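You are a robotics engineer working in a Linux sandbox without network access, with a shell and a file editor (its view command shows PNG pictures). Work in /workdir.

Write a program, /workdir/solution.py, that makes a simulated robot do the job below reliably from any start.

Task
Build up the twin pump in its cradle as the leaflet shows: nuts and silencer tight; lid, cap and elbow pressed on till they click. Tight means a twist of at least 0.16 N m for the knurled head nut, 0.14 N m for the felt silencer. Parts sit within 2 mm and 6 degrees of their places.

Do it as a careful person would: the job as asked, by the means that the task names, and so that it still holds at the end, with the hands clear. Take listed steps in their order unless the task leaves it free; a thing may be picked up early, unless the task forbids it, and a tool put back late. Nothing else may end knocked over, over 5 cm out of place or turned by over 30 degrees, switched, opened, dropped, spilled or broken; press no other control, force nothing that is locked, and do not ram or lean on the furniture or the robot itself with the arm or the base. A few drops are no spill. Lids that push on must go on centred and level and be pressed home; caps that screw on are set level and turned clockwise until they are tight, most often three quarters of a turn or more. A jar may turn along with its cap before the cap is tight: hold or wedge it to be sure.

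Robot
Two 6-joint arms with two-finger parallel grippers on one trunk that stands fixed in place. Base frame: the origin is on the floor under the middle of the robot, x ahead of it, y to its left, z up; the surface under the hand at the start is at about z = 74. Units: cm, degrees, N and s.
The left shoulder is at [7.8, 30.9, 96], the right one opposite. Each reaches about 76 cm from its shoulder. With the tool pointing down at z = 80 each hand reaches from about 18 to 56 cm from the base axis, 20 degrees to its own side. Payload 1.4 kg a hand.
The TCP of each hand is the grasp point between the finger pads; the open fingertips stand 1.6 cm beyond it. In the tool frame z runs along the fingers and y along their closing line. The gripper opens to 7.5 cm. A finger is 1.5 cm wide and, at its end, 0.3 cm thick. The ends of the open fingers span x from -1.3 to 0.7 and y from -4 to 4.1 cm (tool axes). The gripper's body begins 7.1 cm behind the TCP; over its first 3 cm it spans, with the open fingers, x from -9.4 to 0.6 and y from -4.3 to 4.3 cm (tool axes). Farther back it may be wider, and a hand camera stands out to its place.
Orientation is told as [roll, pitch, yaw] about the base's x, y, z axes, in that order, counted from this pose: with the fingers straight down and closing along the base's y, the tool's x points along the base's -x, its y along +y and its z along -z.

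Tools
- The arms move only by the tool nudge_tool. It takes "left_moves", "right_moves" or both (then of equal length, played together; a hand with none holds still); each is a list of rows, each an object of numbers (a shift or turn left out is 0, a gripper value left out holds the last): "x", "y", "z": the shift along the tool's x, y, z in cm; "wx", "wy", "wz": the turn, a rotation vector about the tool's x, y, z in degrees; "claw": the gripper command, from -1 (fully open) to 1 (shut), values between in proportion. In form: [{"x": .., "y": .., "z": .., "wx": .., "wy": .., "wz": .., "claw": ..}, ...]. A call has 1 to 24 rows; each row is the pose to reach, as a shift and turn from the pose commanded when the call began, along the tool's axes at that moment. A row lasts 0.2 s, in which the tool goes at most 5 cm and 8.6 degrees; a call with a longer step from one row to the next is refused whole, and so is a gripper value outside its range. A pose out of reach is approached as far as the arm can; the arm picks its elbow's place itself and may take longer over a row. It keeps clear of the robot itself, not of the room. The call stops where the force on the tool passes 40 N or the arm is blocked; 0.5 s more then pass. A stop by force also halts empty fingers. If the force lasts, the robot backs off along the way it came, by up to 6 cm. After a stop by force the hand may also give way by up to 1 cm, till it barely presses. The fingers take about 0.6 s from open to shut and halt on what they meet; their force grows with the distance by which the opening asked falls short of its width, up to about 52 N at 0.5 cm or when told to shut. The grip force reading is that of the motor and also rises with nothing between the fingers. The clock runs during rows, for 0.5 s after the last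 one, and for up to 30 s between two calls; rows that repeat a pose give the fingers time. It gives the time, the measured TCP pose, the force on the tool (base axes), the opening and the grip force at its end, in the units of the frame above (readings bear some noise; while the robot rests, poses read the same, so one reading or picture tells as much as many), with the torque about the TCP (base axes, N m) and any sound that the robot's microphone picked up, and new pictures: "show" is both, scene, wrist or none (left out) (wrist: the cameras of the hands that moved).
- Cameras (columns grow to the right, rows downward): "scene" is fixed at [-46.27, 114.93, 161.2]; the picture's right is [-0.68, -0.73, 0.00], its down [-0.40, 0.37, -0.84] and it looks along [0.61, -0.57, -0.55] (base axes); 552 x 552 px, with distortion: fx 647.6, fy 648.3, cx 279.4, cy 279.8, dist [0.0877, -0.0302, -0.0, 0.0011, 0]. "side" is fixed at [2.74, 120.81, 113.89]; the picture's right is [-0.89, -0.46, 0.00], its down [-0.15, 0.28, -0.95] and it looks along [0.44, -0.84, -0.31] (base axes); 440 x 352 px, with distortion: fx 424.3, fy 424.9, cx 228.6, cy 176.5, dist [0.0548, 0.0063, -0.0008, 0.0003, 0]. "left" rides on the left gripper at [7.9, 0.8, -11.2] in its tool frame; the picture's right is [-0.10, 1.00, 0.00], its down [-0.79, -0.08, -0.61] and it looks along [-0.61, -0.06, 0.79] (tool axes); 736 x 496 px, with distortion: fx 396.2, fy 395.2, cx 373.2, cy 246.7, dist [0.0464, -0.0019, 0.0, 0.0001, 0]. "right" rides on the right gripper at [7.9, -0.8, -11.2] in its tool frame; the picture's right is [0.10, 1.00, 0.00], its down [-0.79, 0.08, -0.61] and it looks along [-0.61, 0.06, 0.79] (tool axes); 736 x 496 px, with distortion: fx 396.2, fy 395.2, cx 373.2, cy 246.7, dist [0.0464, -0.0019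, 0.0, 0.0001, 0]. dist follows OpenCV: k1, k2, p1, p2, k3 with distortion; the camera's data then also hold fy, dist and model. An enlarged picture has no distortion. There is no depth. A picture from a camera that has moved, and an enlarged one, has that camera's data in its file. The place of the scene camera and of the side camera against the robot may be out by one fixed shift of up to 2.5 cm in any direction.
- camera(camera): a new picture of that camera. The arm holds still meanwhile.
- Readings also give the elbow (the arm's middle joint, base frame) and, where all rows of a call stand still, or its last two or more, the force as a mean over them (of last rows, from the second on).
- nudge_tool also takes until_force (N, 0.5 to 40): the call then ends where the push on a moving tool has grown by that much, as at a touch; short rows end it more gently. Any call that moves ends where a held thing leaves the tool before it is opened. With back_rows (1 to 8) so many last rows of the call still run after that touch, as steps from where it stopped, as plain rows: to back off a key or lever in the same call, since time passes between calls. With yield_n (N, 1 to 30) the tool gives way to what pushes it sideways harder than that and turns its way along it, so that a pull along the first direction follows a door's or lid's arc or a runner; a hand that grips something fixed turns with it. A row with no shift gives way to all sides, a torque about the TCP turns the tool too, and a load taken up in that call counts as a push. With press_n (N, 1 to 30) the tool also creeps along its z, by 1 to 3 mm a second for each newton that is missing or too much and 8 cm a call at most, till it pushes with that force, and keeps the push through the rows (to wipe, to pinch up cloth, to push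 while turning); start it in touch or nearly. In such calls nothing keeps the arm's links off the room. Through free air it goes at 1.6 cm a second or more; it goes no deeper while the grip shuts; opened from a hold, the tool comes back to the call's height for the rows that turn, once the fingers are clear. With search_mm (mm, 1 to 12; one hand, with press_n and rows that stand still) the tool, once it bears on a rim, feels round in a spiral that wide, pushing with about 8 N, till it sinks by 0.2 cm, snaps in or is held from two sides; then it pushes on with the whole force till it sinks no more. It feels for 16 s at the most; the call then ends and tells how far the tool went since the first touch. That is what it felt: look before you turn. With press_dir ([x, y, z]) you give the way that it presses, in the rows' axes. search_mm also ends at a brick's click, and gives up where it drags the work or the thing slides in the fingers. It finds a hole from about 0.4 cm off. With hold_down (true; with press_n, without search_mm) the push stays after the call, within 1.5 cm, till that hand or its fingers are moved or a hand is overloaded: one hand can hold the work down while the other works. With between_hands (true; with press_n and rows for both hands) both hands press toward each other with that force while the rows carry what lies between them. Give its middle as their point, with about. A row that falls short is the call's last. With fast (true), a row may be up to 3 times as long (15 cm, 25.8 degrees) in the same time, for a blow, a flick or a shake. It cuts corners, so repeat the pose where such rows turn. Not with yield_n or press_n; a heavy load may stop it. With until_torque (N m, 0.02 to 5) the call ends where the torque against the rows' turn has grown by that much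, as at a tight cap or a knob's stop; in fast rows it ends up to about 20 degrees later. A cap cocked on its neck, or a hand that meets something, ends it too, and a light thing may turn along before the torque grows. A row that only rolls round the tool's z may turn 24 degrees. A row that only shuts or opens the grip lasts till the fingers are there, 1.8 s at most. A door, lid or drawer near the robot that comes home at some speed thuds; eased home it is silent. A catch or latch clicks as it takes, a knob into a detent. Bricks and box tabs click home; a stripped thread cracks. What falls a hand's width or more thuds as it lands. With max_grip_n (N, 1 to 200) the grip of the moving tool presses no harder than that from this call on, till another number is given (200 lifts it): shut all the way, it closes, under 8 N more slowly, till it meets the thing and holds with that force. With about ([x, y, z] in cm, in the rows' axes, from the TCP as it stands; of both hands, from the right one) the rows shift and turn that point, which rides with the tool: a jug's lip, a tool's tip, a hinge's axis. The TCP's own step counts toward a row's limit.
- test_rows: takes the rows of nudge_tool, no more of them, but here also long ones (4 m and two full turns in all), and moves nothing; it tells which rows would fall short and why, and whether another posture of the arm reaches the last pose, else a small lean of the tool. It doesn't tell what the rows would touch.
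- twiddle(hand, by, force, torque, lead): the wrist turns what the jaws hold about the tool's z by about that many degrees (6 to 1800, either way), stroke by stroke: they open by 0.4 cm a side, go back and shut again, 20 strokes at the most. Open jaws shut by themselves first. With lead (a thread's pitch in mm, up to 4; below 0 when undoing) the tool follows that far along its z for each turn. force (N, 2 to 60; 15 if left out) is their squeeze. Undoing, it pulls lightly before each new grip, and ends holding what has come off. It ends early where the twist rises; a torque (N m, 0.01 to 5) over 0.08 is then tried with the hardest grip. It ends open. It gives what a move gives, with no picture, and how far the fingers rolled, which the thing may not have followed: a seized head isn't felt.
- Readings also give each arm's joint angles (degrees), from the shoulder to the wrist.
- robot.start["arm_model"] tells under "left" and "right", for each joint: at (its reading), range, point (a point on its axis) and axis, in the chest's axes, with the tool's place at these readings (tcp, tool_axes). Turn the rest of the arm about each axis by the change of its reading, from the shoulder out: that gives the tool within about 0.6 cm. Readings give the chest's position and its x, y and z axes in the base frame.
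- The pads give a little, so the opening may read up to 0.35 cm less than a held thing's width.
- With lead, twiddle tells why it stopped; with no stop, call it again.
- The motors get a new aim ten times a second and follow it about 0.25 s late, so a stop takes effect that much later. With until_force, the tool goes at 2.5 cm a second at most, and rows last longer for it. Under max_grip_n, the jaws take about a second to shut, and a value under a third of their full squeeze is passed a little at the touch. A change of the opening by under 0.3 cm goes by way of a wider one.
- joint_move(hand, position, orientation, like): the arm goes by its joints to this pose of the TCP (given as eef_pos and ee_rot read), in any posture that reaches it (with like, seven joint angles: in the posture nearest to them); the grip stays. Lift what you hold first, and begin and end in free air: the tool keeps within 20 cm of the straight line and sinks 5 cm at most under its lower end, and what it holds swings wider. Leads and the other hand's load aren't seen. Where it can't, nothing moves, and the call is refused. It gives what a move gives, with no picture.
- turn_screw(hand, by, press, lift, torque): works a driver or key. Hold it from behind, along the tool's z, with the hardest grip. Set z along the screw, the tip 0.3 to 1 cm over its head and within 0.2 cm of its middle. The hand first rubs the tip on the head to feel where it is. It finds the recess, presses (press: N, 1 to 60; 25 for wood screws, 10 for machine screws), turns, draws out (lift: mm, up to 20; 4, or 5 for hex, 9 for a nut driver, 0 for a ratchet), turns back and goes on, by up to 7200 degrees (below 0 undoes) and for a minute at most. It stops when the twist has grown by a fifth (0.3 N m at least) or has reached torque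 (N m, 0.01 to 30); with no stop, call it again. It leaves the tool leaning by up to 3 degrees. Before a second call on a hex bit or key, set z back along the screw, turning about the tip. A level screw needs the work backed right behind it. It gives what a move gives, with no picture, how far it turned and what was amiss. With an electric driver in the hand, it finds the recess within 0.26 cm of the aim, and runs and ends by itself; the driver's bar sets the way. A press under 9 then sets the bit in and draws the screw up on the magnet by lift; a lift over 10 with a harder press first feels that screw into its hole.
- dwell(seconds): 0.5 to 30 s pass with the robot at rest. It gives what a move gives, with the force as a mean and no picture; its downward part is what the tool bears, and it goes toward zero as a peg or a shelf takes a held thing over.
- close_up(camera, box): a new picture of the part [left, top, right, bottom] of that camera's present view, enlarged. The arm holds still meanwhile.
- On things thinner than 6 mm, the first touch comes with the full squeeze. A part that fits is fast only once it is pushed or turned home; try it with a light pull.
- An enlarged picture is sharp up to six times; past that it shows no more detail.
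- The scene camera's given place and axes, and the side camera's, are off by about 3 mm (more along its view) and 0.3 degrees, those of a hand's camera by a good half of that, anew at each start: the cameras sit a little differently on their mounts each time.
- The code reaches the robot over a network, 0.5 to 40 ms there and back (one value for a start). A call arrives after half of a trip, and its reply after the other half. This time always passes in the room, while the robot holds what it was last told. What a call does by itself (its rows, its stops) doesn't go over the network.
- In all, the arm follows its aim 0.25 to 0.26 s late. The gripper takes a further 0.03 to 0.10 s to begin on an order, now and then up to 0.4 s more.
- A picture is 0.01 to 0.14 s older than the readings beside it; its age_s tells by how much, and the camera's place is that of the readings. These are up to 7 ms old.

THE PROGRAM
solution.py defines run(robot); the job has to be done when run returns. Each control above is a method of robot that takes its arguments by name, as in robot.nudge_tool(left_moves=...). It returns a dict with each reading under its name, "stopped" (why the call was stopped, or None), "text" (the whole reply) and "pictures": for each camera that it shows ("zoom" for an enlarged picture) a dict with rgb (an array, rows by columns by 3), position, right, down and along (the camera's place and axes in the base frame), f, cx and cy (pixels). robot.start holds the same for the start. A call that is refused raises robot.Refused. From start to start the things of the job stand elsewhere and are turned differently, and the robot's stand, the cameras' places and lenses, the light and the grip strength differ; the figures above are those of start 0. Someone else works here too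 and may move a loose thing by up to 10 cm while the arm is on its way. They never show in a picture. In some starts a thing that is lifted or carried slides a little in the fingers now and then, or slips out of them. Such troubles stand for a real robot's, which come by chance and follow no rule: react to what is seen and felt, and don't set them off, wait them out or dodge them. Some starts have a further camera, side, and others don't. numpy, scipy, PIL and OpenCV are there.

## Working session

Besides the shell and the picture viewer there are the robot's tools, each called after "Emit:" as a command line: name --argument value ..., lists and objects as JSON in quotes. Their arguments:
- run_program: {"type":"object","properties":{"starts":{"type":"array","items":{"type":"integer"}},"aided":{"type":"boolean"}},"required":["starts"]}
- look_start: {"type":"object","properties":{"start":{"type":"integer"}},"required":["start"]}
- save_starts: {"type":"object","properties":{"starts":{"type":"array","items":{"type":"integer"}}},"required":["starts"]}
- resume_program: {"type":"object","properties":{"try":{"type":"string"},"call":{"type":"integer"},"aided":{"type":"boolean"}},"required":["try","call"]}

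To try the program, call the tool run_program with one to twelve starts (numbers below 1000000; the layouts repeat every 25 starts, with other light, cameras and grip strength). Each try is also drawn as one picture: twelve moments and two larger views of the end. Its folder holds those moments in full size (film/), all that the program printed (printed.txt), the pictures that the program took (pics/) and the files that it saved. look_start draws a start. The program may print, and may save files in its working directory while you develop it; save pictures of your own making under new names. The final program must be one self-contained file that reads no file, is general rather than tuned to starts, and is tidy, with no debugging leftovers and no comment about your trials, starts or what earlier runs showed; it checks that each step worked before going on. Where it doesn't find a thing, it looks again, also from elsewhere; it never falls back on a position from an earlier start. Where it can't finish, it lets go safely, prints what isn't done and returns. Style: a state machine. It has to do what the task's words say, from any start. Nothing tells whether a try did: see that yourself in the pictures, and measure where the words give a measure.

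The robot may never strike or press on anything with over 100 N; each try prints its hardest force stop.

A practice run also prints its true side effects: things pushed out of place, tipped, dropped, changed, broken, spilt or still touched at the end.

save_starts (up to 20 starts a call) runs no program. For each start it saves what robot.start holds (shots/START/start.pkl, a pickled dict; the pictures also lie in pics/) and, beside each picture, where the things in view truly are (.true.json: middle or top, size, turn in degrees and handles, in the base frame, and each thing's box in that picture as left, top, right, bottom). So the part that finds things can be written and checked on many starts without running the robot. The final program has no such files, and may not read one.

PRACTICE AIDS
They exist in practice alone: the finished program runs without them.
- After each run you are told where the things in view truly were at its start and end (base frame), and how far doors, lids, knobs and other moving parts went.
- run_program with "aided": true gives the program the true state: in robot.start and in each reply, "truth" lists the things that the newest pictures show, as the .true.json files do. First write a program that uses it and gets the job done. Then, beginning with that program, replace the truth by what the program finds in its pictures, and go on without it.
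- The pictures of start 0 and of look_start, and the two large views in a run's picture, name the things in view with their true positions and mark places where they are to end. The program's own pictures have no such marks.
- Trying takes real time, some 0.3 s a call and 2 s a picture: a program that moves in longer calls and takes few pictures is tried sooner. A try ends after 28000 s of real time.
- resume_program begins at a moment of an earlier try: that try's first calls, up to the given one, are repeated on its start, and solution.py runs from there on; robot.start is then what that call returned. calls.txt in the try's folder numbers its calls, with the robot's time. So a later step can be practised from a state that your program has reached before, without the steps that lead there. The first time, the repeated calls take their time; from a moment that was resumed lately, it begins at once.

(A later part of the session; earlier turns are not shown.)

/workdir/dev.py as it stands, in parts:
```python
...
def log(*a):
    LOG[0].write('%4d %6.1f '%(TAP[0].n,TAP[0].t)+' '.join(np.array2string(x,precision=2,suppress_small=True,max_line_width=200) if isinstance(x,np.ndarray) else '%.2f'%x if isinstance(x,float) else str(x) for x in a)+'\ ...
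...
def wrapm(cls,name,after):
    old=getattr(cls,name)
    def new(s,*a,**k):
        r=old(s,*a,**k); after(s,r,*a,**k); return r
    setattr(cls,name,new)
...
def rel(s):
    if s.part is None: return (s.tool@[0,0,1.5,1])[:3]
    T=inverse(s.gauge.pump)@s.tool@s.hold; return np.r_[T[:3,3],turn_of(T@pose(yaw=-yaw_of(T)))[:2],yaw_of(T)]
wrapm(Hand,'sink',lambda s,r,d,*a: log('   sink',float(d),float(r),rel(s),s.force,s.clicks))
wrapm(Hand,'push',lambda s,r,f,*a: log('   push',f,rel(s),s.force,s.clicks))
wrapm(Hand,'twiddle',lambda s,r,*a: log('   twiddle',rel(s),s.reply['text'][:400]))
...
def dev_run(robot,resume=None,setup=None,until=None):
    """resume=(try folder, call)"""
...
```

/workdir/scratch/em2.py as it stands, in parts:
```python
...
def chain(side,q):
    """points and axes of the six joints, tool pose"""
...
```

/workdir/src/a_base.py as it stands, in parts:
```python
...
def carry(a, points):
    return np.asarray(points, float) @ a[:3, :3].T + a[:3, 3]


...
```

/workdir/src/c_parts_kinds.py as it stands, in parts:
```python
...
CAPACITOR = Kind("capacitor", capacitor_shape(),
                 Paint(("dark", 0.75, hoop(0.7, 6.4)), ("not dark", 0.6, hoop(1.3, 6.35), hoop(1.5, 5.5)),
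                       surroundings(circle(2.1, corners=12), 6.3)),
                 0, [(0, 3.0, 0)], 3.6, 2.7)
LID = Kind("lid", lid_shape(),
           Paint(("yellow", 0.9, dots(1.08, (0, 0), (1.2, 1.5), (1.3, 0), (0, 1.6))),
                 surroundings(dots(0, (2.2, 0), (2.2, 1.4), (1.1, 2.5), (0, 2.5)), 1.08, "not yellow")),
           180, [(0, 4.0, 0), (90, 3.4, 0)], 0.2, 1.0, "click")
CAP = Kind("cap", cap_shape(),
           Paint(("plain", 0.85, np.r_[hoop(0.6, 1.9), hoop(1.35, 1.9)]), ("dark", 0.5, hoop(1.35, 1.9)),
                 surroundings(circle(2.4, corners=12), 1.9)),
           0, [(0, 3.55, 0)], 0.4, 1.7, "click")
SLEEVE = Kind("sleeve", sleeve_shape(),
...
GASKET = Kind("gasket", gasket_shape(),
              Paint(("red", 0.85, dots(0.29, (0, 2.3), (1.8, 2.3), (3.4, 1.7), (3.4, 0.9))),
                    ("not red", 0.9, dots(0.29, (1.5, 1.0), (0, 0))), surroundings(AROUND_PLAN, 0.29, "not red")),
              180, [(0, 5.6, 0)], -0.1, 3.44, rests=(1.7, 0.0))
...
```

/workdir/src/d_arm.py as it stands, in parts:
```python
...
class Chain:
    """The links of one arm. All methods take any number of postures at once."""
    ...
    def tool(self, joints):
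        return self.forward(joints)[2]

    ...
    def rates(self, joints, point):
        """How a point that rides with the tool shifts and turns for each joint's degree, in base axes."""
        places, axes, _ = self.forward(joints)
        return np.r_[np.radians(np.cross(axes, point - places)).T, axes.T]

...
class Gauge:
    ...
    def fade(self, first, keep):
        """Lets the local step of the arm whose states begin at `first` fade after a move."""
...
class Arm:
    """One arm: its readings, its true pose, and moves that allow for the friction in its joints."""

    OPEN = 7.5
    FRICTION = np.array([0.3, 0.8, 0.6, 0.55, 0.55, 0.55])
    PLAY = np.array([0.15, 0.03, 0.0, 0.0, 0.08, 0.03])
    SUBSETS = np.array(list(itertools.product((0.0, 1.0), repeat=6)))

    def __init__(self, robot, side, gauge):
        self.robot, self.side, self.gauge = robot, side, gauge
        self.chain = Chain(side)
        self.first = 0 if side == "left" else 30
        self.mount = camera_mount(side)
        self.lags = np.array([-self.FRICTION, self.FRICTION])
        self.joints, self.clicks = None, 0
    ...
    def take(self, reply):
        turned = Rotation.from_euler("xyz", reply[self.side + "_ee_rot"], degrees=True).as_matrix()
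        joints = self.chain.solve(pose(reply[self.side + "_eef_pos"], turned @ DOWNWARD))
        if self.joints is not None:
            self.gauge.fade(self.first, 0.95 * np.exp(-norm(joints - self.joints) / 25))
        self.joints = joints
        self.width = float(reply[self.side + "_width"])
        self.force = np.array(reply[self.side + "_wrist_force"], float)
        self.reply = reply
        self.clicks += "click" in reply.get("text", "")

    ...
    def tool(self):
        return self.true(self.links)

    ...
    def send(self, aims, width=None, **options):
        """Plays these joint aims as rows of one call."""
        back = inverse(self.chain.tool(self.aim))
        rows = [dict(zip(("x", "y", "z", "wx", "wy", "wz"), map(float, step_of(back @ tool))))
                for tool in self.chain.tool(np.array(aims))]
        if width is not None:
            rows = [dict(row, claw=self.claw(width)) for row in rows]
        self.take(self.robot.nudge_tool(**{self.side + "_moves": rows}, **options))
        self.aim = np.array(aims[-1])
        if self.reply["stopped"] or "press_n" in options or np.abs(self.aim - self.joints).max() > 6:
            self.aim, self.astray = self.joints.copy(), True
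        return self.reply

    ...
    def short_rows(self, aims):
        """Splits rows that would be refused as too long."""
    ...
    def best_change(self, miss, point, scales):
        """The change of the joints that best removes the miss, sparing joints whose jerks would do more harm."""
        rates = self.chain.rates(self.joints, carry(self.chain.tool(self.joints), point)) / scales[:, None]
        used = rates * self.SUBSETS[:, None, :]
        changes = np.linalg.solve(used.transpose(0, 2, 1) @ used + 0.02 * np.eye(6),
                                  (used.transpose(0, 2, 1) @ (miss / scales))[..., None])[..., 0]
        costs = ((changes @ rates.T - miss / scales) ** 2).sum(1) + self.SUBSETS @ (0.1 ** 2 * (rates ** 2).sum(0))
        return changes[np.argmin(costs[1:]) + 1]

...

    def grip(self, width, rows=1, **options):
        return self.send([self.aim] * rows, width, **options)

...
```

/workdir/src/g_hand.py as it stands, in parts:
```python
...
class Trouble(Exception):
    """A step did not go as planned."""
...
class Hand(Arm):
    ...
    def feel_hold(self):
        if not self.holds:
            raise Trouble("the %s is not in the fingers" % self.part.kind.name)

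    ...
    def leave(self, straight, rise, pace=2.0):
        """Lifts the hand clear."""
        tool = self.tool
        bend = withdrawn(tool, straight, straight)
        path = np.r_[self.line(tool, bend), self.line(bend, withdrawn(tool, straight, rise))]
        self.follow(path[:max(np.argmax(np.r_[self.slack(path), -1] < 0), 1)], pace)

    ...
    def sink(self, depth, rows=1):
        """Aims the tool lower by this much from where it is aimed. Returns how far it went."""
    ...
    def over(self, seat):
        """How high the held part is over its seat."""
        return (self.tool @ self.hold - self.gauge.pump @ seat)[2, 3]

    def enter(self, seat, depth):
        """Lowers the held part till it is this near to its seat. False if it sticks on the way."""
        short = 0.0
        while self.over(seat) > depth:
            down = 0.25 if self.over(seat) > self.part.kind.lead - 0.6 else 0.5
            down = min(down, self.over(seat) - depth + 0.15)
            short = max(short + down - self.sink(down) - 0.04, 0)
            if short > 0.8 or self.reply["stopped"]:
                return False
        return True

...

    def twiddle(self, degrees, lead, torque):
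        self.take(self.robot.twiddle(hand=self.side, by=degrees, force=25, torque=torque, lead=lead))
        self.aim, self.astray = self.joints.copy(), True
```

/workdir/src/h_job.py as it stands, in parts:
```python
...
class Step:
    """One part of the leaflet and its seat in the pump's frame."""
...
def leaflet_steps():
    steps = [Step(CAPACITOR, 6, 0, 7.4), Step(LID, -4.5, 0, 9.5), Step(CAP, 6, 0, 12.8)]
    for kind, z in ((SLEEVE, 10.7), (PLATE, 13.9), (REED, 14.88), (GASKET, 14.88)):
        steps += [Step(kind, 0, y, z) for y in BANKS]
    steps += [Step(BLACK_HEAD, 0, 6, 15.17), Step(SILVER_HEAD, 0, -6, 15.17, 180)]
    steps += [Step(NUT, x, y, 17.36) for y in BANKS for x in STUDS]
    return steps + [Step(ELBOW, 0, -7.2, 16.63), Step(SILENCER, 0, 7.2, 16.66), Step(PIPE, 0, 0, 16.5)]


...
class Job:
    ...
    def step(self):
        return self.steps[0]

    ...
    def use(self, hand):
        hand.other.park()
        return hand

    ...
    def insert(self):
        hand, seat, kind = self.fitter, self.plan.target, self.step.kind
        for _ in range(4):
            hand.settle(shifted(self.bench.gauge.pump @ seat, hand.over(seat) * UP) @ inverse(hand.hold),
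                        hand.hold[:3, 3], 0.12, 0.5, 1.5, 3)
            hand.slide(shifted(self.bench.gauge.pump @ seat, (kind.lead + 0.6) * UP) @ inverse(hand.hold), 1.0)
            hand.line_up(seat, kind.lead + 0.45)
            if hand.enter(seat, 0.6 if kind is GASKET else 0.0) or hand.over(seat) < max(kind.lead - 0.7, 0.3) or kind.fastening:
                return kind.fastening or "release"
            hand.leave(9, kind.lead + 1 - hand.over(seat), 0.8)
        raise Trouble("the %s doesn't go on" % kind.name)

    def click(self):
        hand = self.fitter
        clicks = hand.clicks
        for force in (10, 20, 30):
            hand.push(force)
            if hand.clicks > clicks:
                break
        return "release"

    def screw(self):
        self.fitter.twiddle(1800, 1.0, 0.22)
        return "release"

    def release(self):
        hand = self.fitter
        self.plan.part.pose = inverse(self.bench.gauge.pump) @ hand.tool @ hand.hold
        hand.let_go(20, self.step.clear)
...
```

Emit:
resume_program --try "014_start22" --call 59 --aided true

```text
start 22: the program ran to its end; ended at 215 s after 78 calls; force stops 0; side effects: none; picture: runs/017_start22/film.png
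truly, at the start (base frame, cm): twin cylinder sleeve middle [63.8, 49.7, 75.6], turned -168.0 degrees; pegged valve plate middle [50.5, 44.9, 74.8], turned -162.0 degrees; reed valve middle [35.7, 51.4, 74.4], turned -114.0 degrees; head gasket middle [35.5, 68.0, 75.8], turned -90.0 degrees; black intake head middle [56.2, 66.2, 75.1], turned -82.0 degrees; twin cylinder sleeve middle [58.3, 18.8, 75.6], turned 100.0 degrees; pegged valve plate middle [42.7, 4.9, 74.8], turned 72.0 degrees; reed valve middle [27.4, 3.6, 74.4], turned -21.0 degrees; head gasket middle [52.0, -16.0, 75.8], turned -90.0 degrees; silver outlet head middle [38.4, -20.0, 75.1], turned -168.0 degrees; copper link pipe middle [24.0, 26.0, 76.4], turned -90.0 degrees; twin pump capacitor middle [21.0, 52.6, 77.6], turned -70.0 degrees; knurled head nut middle [49.7, 16.7, 74.7], turned -48.0 degrees; knurled head nut middle [22.1, 71.3, 74.7], turned -97.0 degrees; knurled head nut middle [51.5, -5.6, 74.7], turned 96.0 degrees; knurled head nut middle [44.3, -4.8, 74.7], turned -113.0 degrees
truly, at the end (base frame, cm): twin cylinder sleeve middle [63.8, 49.7, 75.6], turned -168.0 degrees; pegged valve plate middle [50.5, 44.9, 74.8], turned -162.0 degrees; reed valve middle [35.7, 51.4, 74.4], turned -114.0 degrees; head gasket middle [35.5, 68.0, 75.8], turned -90.0 degrees; black intake head middle [56.2, 66.2, 75.1], turned -82.0 degrees; twin cylinder sleeve middle [58.3, 18.8, 75.6], turned 100.0 degrees; pegged valve plate middle [42.7, 4.9, 74.8], turned 72.0 degrees; reed valve middle [27.4, 3.6, 74.4], turned -21.0 degrees; head gasket middle [52.0, -16.0, 75.8], turned -90.0 degrees; silver outlet head middle [38.4, -20.0, 75.1], turned -168.0 degrees; copper link pipe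 middle [24.0, 26.0, 76.4], turned -90.0 degrees; twin pump capacitor middle [21.0, 52.6, 77.6], turned -70.0 degrees; knurled head nut middle [49.7, 16.7, 74.7], turned -48.0 degrees; knurled head nut middle [22.1, 71.3, 74.7], turned -97.0 degrees; knurled head nut middle [51.5, -5.6, 74.7], turned 96.0 degrees; knurled head nut middle [44.3, -4.8, 74.7], turned -113.0 degrees
fitted 0 pump [37.29 26.39 74.18]
```

```bash
cd /workdir; cut -c13- runs/017_start22/log.txt | awk 'NR<=24 || (NR>36 && NR<=58)'; cat > scratch/kfit.py <<'EOF'
from load import *
D=pickle.load(open('/workdir/runs/017_start22/D.pkl','rb')); ch=Chain('left'); X=[];Y=[]
for a,q,f,t in D:
    J=ch.rates(q,ch.tool(q)[:3,3]); Y.append(-(np.degrees(J[:3].T@f)/100+J[3:].T@t)); X.append(a-q)
X=np.array(X);Y=np.array(Y)
for k in range(6):
    A=np.c_[X[:,k],np.ones(len(X))]; c=np.linalg.lstsq(A,Y[:,k],rcond=None)[0]
    print(k,'Nm/deg %.3f Nm/rad %.1f bias %.2f res %.2f'%(c[0],np.degrees(c[0]),c[1],(A@c-Y[:,k]).std()),X[:,k].std())
print(np.degrees(np.linalg.lstsq(X,Y,rcond=None)[0].T))
EOF
./py scratch/kfit.py
```

```text
   sink 0.15 0.24 [28.92 44.42 74.5 ] [-2.8 -1.2  4.2] 0
   sink 0.15 0.23 [28.83 44.32 74.27] [-0.4  0.2  3.3] 0
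   sink 0.15 0.22 [28.72 44.28 74.05] [-0.9 -0.1  1.9] 0
   sink 0.15 0.11 [28.74 44.3  73.94] [-0.3  0.1  4.6] 0
   sink 0.15 0.01 [28.75 44.29 73.93] [-1.7 -0.7  5.2] 0
   sink 0.15 0.01 [28.73 44.29 73.92] [-3.7 -2.2  5.7] 0
   sink 0.15 0.02 [28.75 44.29 73.9 ] [-2.   0.5  6.9] 0
   sink 0.15 0.01 [28.75 44.29 73.89] [-1.9 -0.6  8.3] 0
   sink 0.15 0.01 [28.75 44.26 73.88] [-2.5 -1.1  9.8] 0
   sink 0.15 0.02 [28.75 44.26 73.86] [-2.7 -0.7 10.9] 0
[ 0.35  0.82 -5.73] [ 1.9 -0.2  5.2] [ 0.1   0.02 -0.03] [28.68 44.38 73.94] [ 0.04  1.22  0.36 -0.81  0.61  0.11]
[  0.29   0.03 -10.46] [-0.3 -0.5  7.1] [ 0.05 -0.02  0.01] [28.66 44.33 73.9 ] [-0.11  1.77  0.78 -0.58 -0.22 -0.06]
[ -0.78  -0.26 -13.  ] [ 1.1  0.6 11.8] [0.   0.07 0.04] [28.65 44.31 73.85] [-0.1   2.57  1.61 -0.8  -0.56 -0.09]
[ -0.42   0.21 -15.64] [-0.6 -1.1 12.9] [ 0.02 -0.04 -0.05] [28.61 44.38 73.83] [-0.02  3.18  1.31 -0.76  0.55  0.19]
[ 0.66 -0.51 -9.51] [-0.1 -1.   7.4] [0.   0.03 0.03] [28.68 44.33 73.89] [ 0.06  1.85  0.57 -0.76 -0.73 -0.07]
[ -0.1    0.1  -13.04] [ 0.7  1.2 11.1] [0.01 0.09 0.  ] [28.63 44.34 73.85] [ 0.01  2.38  1.33 -0.66 -0.29  0.2 ]
[ -0.5    0.88 -14.26] [-1.8 -1.8 10.9] [ 0.06 -0.13  0.  ] [28.63 44.34 73.86] [-0.06  2.65  1.05 -0.83  0.66 -0.15]
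[-0.98 -1.11 -7.38] [2.4 1.7 8. ] [-0.01  0.03 -0.04] [28.66 44.31 73.9 ] [-0.1   1.66  1.28 -0.23 -0.41  0.38]
[ -0.3   -0.81 -11.07] [-2.  -0.7 10.3] [ 0.04 -0.12  0.05] [28.62 44.34 73.86] [ 0.17  2.23  1.1  -0.47 -0.66  0.06]
[ 0.78  0.19 -6.54] [-2.2 -0.4  5.9] [ 0.11 -0.06 -0.04] [28.67 44.33 73.92] [-0.08  1.33  0.45 -0.76 -0.34  0.23]
[ 0.47  0.88 -8.76] [-1.8 -2.2  5.9] [ 0.03 -0.05 -0.02] [28.7  44.34 73.92] [-0.07  1.4   0.73 -1.14  0.25 -0.18]
[-1.43  0.33 -9.17] [-0.3  0.2  8.4] [ 0.08 -0.04  0.01] [28.59 44.32 73.9 ] [-0.12  1.8   1.19 -0.04  0.83 -0.42]
[-1.51  1.75 -7.08] [ 0.8 -1.7  5.6] [ 0.01 -0.02 -0.01] [28.64 44.37 73.93] [-0.51  1.41  0.8  -0.13  2.15 -0.5 ]
[-0.71  0.47 -9.47] [-3.2 -1.9  9.5] [ 0.03 -0.15 -0.05] [28.63 44.35 73.87] [-0.05  1.93  0.7  -0.61  0.97  0.47]
   sink 0.15 0.51 [44.14 57.05 74.39] [-1.5 -0.4  3. ] 0
   sink 0.15 0.27 [44.07 56.94 74.12] [1.6 2.6 4.1] 0
   sink 0.15 0.01 [44.06 56.96 74.11] [2.3 0.6 4.7] 0
   sink 0.15 0.00 [44.06 56.96 74.11] [1.4 2.4 5.5] 0
   sink 0.15 0.00 [44.06 56.97 74.11] [2.  1.6 6.5] 0
   sink 0.15 0.01 [44.06 56.96 74.1 ] [1.6 1.8 5.9] 0
   sink 0.15 0.02 [44.07 56.92 74.08] [0.7 1.8 7.7] 0
   sink 0.15 0.01 [44.07 56.95 74.07] [1.3 1.4 8.5] 0
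   sink 0.15 0.01 [44.03 56.97 74.06] [0.6 1.3 8.6] 0
   sink 0.15 0.02 [44.05 56.94 74.04] [-1.1  1.   9.8] 0
[-2.02  0.42 -4.27] [3.6 2.1 6.6] [-0.08  0.18 -0.02] [43.92 57.08 74.08] [-0.35  1.82  1.1   0.85  1.36 -0.32]
[  0.2   -1.61 -12.89] [ 2.4  2.3 14.8] [-0.1   0.18  0.04] [43.91 56.93 73.87] [ 0.14  3.93  2.67  2.06 -1.2   0.4 ]
[-0.06  0.25 -4.98] [-0.3  0.4  8.1] [-0.01 -0.06 -0.05] [44.03 56.9  74.06] [-0.01  1.78  0.87  0.53  0.22 -0.12]
[-0.86  0.62 -5.12] [ 0.5 -1.6  5.9] [-0.07  0.01 -0.04] [43.95 57.01 74.08] [-0.27  1.77  0.92  0.74  0.73 -0.03]
[ -0.91  -0.63 -15.12] [ 1.1  0.3 18.1] [-0.18  0.25 -0.04] [43.83 57.02 73.8 ] [-0.28  5.22  3.14  2.38  0.06  0.18]
[ -1.78   0.63 -13.69] [ 1.3 -0.8 18.1] [-0.17  0.25  0.02] [43.8  57.1  73.83] [-0.47  4.71  2.9   2.22  1.48 -0.12]
[ -0.67  -1.39 -11.75] [-1.4 -1.1 16.7] [-0.09  0.14 -0.03] [43.97 56.85 73.85] [-0.25  4.22  2.76  1.97 -0.76  0.13]
[-0.78  0.67 -9.99] [-1.5 -1.5 12.7] [-0.07  0.09 -0.04] [43.9  57.   73.92] [-0.2   3.32  2.01  1.29  0.55 -0.07]
[-0.29  1.44 -7.  ] [-1.9 -2.7  9.8] [-0.01 -0.03  0.  ] [43.92 57.05 74.04] [-0.32  2.43  1.36  0.6   1.15 -0.45]
[ -0.37  -0.11 -15.8 ] [ 1.9  0.4 16.1] [-0.21  0.24  0.03] [43.78 57.07 73.82] [-0.05  4.8   3.22  2.39 -0.16 -0.09]
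[ -0.38  -0.22 -10.92] [ 1.5  0.3 13.5] [-0.08  0.26  0.02] [43.83 57.07 73.91] [-0.11  3.82  1.95  1.98  0.21  0.01]
[ 0.47 -1.34 -6.13] [1.2 1.4 9.2] [-0.11  0.2   0.01] [43.99 56.91 74.05] [ 0.1   2.36  1.46  0.63 -1.24  0.02]
0 Nm/deg 1.132 Nm/rad 64.9 bias -0.03 res 0.20 0.20517492046148322
1 Nm/deg 1.790 Nm/rad 102.5 bias -0.97 res 0.60 1.155385273789683
2 Nm/deg 1.853 Nm/rad 106.2 bias -0.76 res 0.69 0.7780400671013243
3 Nm/deg 0.604 Nm/rad 34.6 bias -0.09 res 0.37 1.087374223417085
4 Nm/deg 0.112 Nm/rad 6.4 bias 0.01 res 0.09 0.8638704024765375
5 Nm/deg 0.115 Nm/rad 6.6 bias -0.00 res 0.04 0.28644211689308846
[[ 37.4   -1.34   0.61  -0.65  -9.2   -2.5 ]
 [  8.27  57.71  33.04  31.35  -0.11   2.43]
 [  7.27  -1.24  71.15  29.34   0.49  -2.52]
 [ -4.51 -14.69  23.43  32.83  -2.49  -6.12]
 [ -9.83   0.91  -1.82   1.07   4.03  -2.42]
 [ -1.67   0.56  -1.21   0.23  -1.17   5.04]]
```

```bash
cd /workdir
python3 - <<'EOF'
p='/workdir/src/d_arm.py'; s=open(p).read()
s=s.replace('''    SUBSETS =''','''    JERK = np.array([0.08, 0.14, 0.14, 0.14, 0.08, 0.12])
    STIFFNESS = np.radians([80, 80, 80, 40, 10, 10])
    SUBSETS =''',1)
s=s.replace('''self.gauge.fade(self.first, 0.95 *''','''self.gauge.fade(self.first, 0.98 *''')
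s=s.replace('''self.clicks += "click" in reply.get("text", "")''','''heard = reply.get("text", "").partition("heard:")[2]
        self.clicks += "snap" in heard or "click" in heard''')
s=s.replace('''        if self.reply["stopped"] or "press_n" in options or np.abs(self.aim - self.joints).max() > 6:
            self.aim, self.astray = self.joints.copy(), True
''','''        if self.reply["stopped"]:
            self.aim = self.joints.copy()
        elif np.abs(self.aim - self.joints).max() > 14:
            self.aim, self.astray = self.joints.copy(), True
''')
s=s.replace('''self.SUBSETS @ (0.1 ** 2 * (rates ** 2).sum(0))''','''self.SUBSETS @ ((self.JERK * rates) ** 2).sum(0)''')
s=s.replace('''    def grip(self, width''','''    def bear(self, force, point):
        """Makes a point of the tool push with this force, in base axes, from where it is."""
        rates = self.chain.rates(self.joints, carry(self.chain.tool(self.joints), point))
        aim = self.joints + np.degrees(rates[:3].T @ force) / 100 / self.STIFFNESS
        self.send(self.short_rows([(self.aim + aim) / 2, aim]))

    def relax(self):
        self.send(self.short_rows([(self.aim + self.joints) / 2, self.joints]))

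    def grip(self, width''')
open(p,'w').write(s)

p='/workdir/src/g_hand.py'; s=open(p).read()
a=s.index('    def enter(self, seat, depth):'); b=s.index('    def twiddle')
s=s[:a]+'''    def enter(self, seat, depth, limit):
        """Lowers the held part till it is `depth` over its seat, clicks, or withstands a push of `limit` newtons."""
        clicks, short, force = self.clicks, 0.0, 0.0
        while self.over(seat) > depth and force < limit and self.clicks == clicks:
            height = self.over(seat)
            if short < 0.35:
                down = min(0.25 if height > self.part.kind.lead - 0.4 else 0.6, max(height - max(depth, 0), 0) + 0.2)
                short = max(short + down - self.sink(down) - 0.05, 0)
            else:
                force = max(force + 2.0, 5.0)
                self.bear(-force * UP, self.hold[:3, 3])
                if height - self.over(seat) > 0.3 and self.over(seat) > 0.6:
                    self.relax()
                    short = force = 0.0
            self.feel_hold()
        self.relax()

'''+s[b:]
open(p,'w').write(s)

p='/workdir/src/h_job.py'; s=open(p).read()
s=s.replace("Step(CAPACITOR, 6, 0, 7.4), Step(LID, -4.5, 0, 9.5), Step(CAP, 6, 0, 12.8)","Step(CAPACITOR, 6, 0, 7.8), Step(LID, -4.5, 0, 10.1), Step(CAP, 6, 0, 13.35)")
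a=s.index('            if hand.enter(seat, 0.6'); b=s.index('    def screw')
s=s[:a]+'''            clicks = hand.clicks
            hand.enter(seat, 0.6 if kind is GASKET else -0.6, 18 if kind.fastening == "click" else 7)
            if kind.fastening == "click":
                if hand.clicks > clicks:
                    return "release"
            elif kind.fastening == "screw":
                if hand.over(seat) < kind.lead - 0.2:
                    return "screw"
            elif hand.over(seat) < (0.65 if kind is GASKET else 0.3):
                return "release"
            hand.leave(9, kind.lead + 1 - hand.over(seat), 0.8)
        raise Trouble("the %s doesn't go on" % kind.name)

'''+s[b:]
open(p,'w').write(s)

p='/workdir/src/c_parts_kinds.py'; s=open(p).read()
s=s.replace("0, [(0, 3.0, 0)], 3.6, 2.7)","0, [(0, 3.0, 0)], 3.6, 2.3)")
s=s.replace('0.2, 1.0, "click")','0.2, 0.5, "click")')
s=s.replace('0.4, 1.7, "click")','0.4, 1.6, "click")')
open(p,'w').write(s)
p='/workdir/dev.py'; s=open(p).read()
s=s.replace("wrapm(Hand,'push',lambda s,r,f,*a: log('   push',f,rel(s),s.force,s.clicks))","wrapm(Arm,'bear',lambda s,r,f,*a: log('   bear',f,rel(s),s.force,s.clicks))")
open(p,'w').write(s)
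EOF
cat > solution.py <<'EOF'
import sys; sys.path[:0]=['/workdir/scratch','/workdir']
from dev import *
def setup(job):
    job.steps=leaflet_steps()[len(job.bench.fitted):]
    if job.plan and job.plan.to_seat: job.plan.target[2,3]=job.step.seat[2,3]
def run(robot): dev_run(robot,('016_start22',69),setup,until=lambda j:len(j.bench.fitted)>=9)
EOF
```

```text
(no output)
```

Emit:
resume_program --try "016_start22" --call 69 --aided true

```text
start 22: the program ran to its end; ended at 533 s after 366 calls; force stops 0; side effects: none; picture: runs/018_start22/film.png
truly, at the start (base frame, cm): twin cylinder sleeve middle [63.8, 49.7, 75.6], turned -168.0 degrees; pegged valve plate middle [50.5, 44.9, 74.8], turned -162.0 degrees; reed valve middle [35.7, 51.4, 74.4], turned -114.0 degrees; head gasket middle [35.5, 68.0, 75.8], turned -90.0 degrees; black intake head middle [56.2, 66.2, 75.1], turned -82.0 degrees; twin cylinder sleeve middle [58.3, 18.8, 75.6], turned 100.0 degrees; pegged valve plate middle [42.7, 4.9, 74.8], turned 72.0 degrees; reed valve middle [27.4, 3.6, 74.4], turned -21.0 degrees; head gasket middle [52.0, -16.0, 75.8], turned -90.0 degrees; silver outlet head middle [38.4, -20.0, 75.1], turned -168.0 degrees; copper link pipe middle [24.0, 26.0, 76.4], turned -90.0 degrees; twin pump capacitor middle [21.0, 52.6, 77.6], turned -70.0 degrees; knurled head nut middle [49.7, 16.7, 74.7], turned -48.0 degrees; knurled head nut middle [22.1, 71.3, 74.7], turned -97.0 degrees; knurled head nut middle [51.5, -5.6, 74.7], turned 96.0 degrees; knurled head nut middle [44.3, -4.8, 74.7], turned -113.0 degrees
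truly, at the end (base frame, cm): twin cylinder sleeve middle [38.0, 20.0, 86.6], turned 164.0 degrees; pegged valve plate middle [38.0, 20.1, 89.0], turned 90.0 degrees; reed valve middle [38.0, 31.9, 89.6], turned -87.0 degrees; head gasket middle [35.5, 68.0, 75.8], turned -90.0 degrees; black intake head middle [56.2, 66.2, 75.1], turned -82.0 degrees; twin cylinder sleeve middle [38.0, 32.0, 86.6], turned -139.0 degrees; pegged valve plate middle [38.0, 31.9, 89.0], turned 90.0 degrees; reed valve middle [38.1, 20.1, 89.6], turned -92.0 degrees; head gasket middle [52.0, -16.0, 75.8], turned -90.0 degrees; silver outlet head middle [38.4, -20.0, 75.1], turned -168.0 degrees; copper link pipe middle [24.0, 26.0, 76.4], turned -90.0 degrees; twin pump capacitor middle [44.0, 26.0, 85.7], turned -129.0 degrees; knurled head nut middle [49.7, 16.7, 74.7], turned -48.0 degrees; knurled head nut middle [22.1, 71.3, 74.7], turned -97.0 degrees; knurled head nut middle [51.5, -5.6, 74.7], turned 96.0 degrees; knurled head nut middle [44.3, -4.8, 74.7], turned -113.0 degrees
fitted 9 pump [37.39 26.33 74.32]
```

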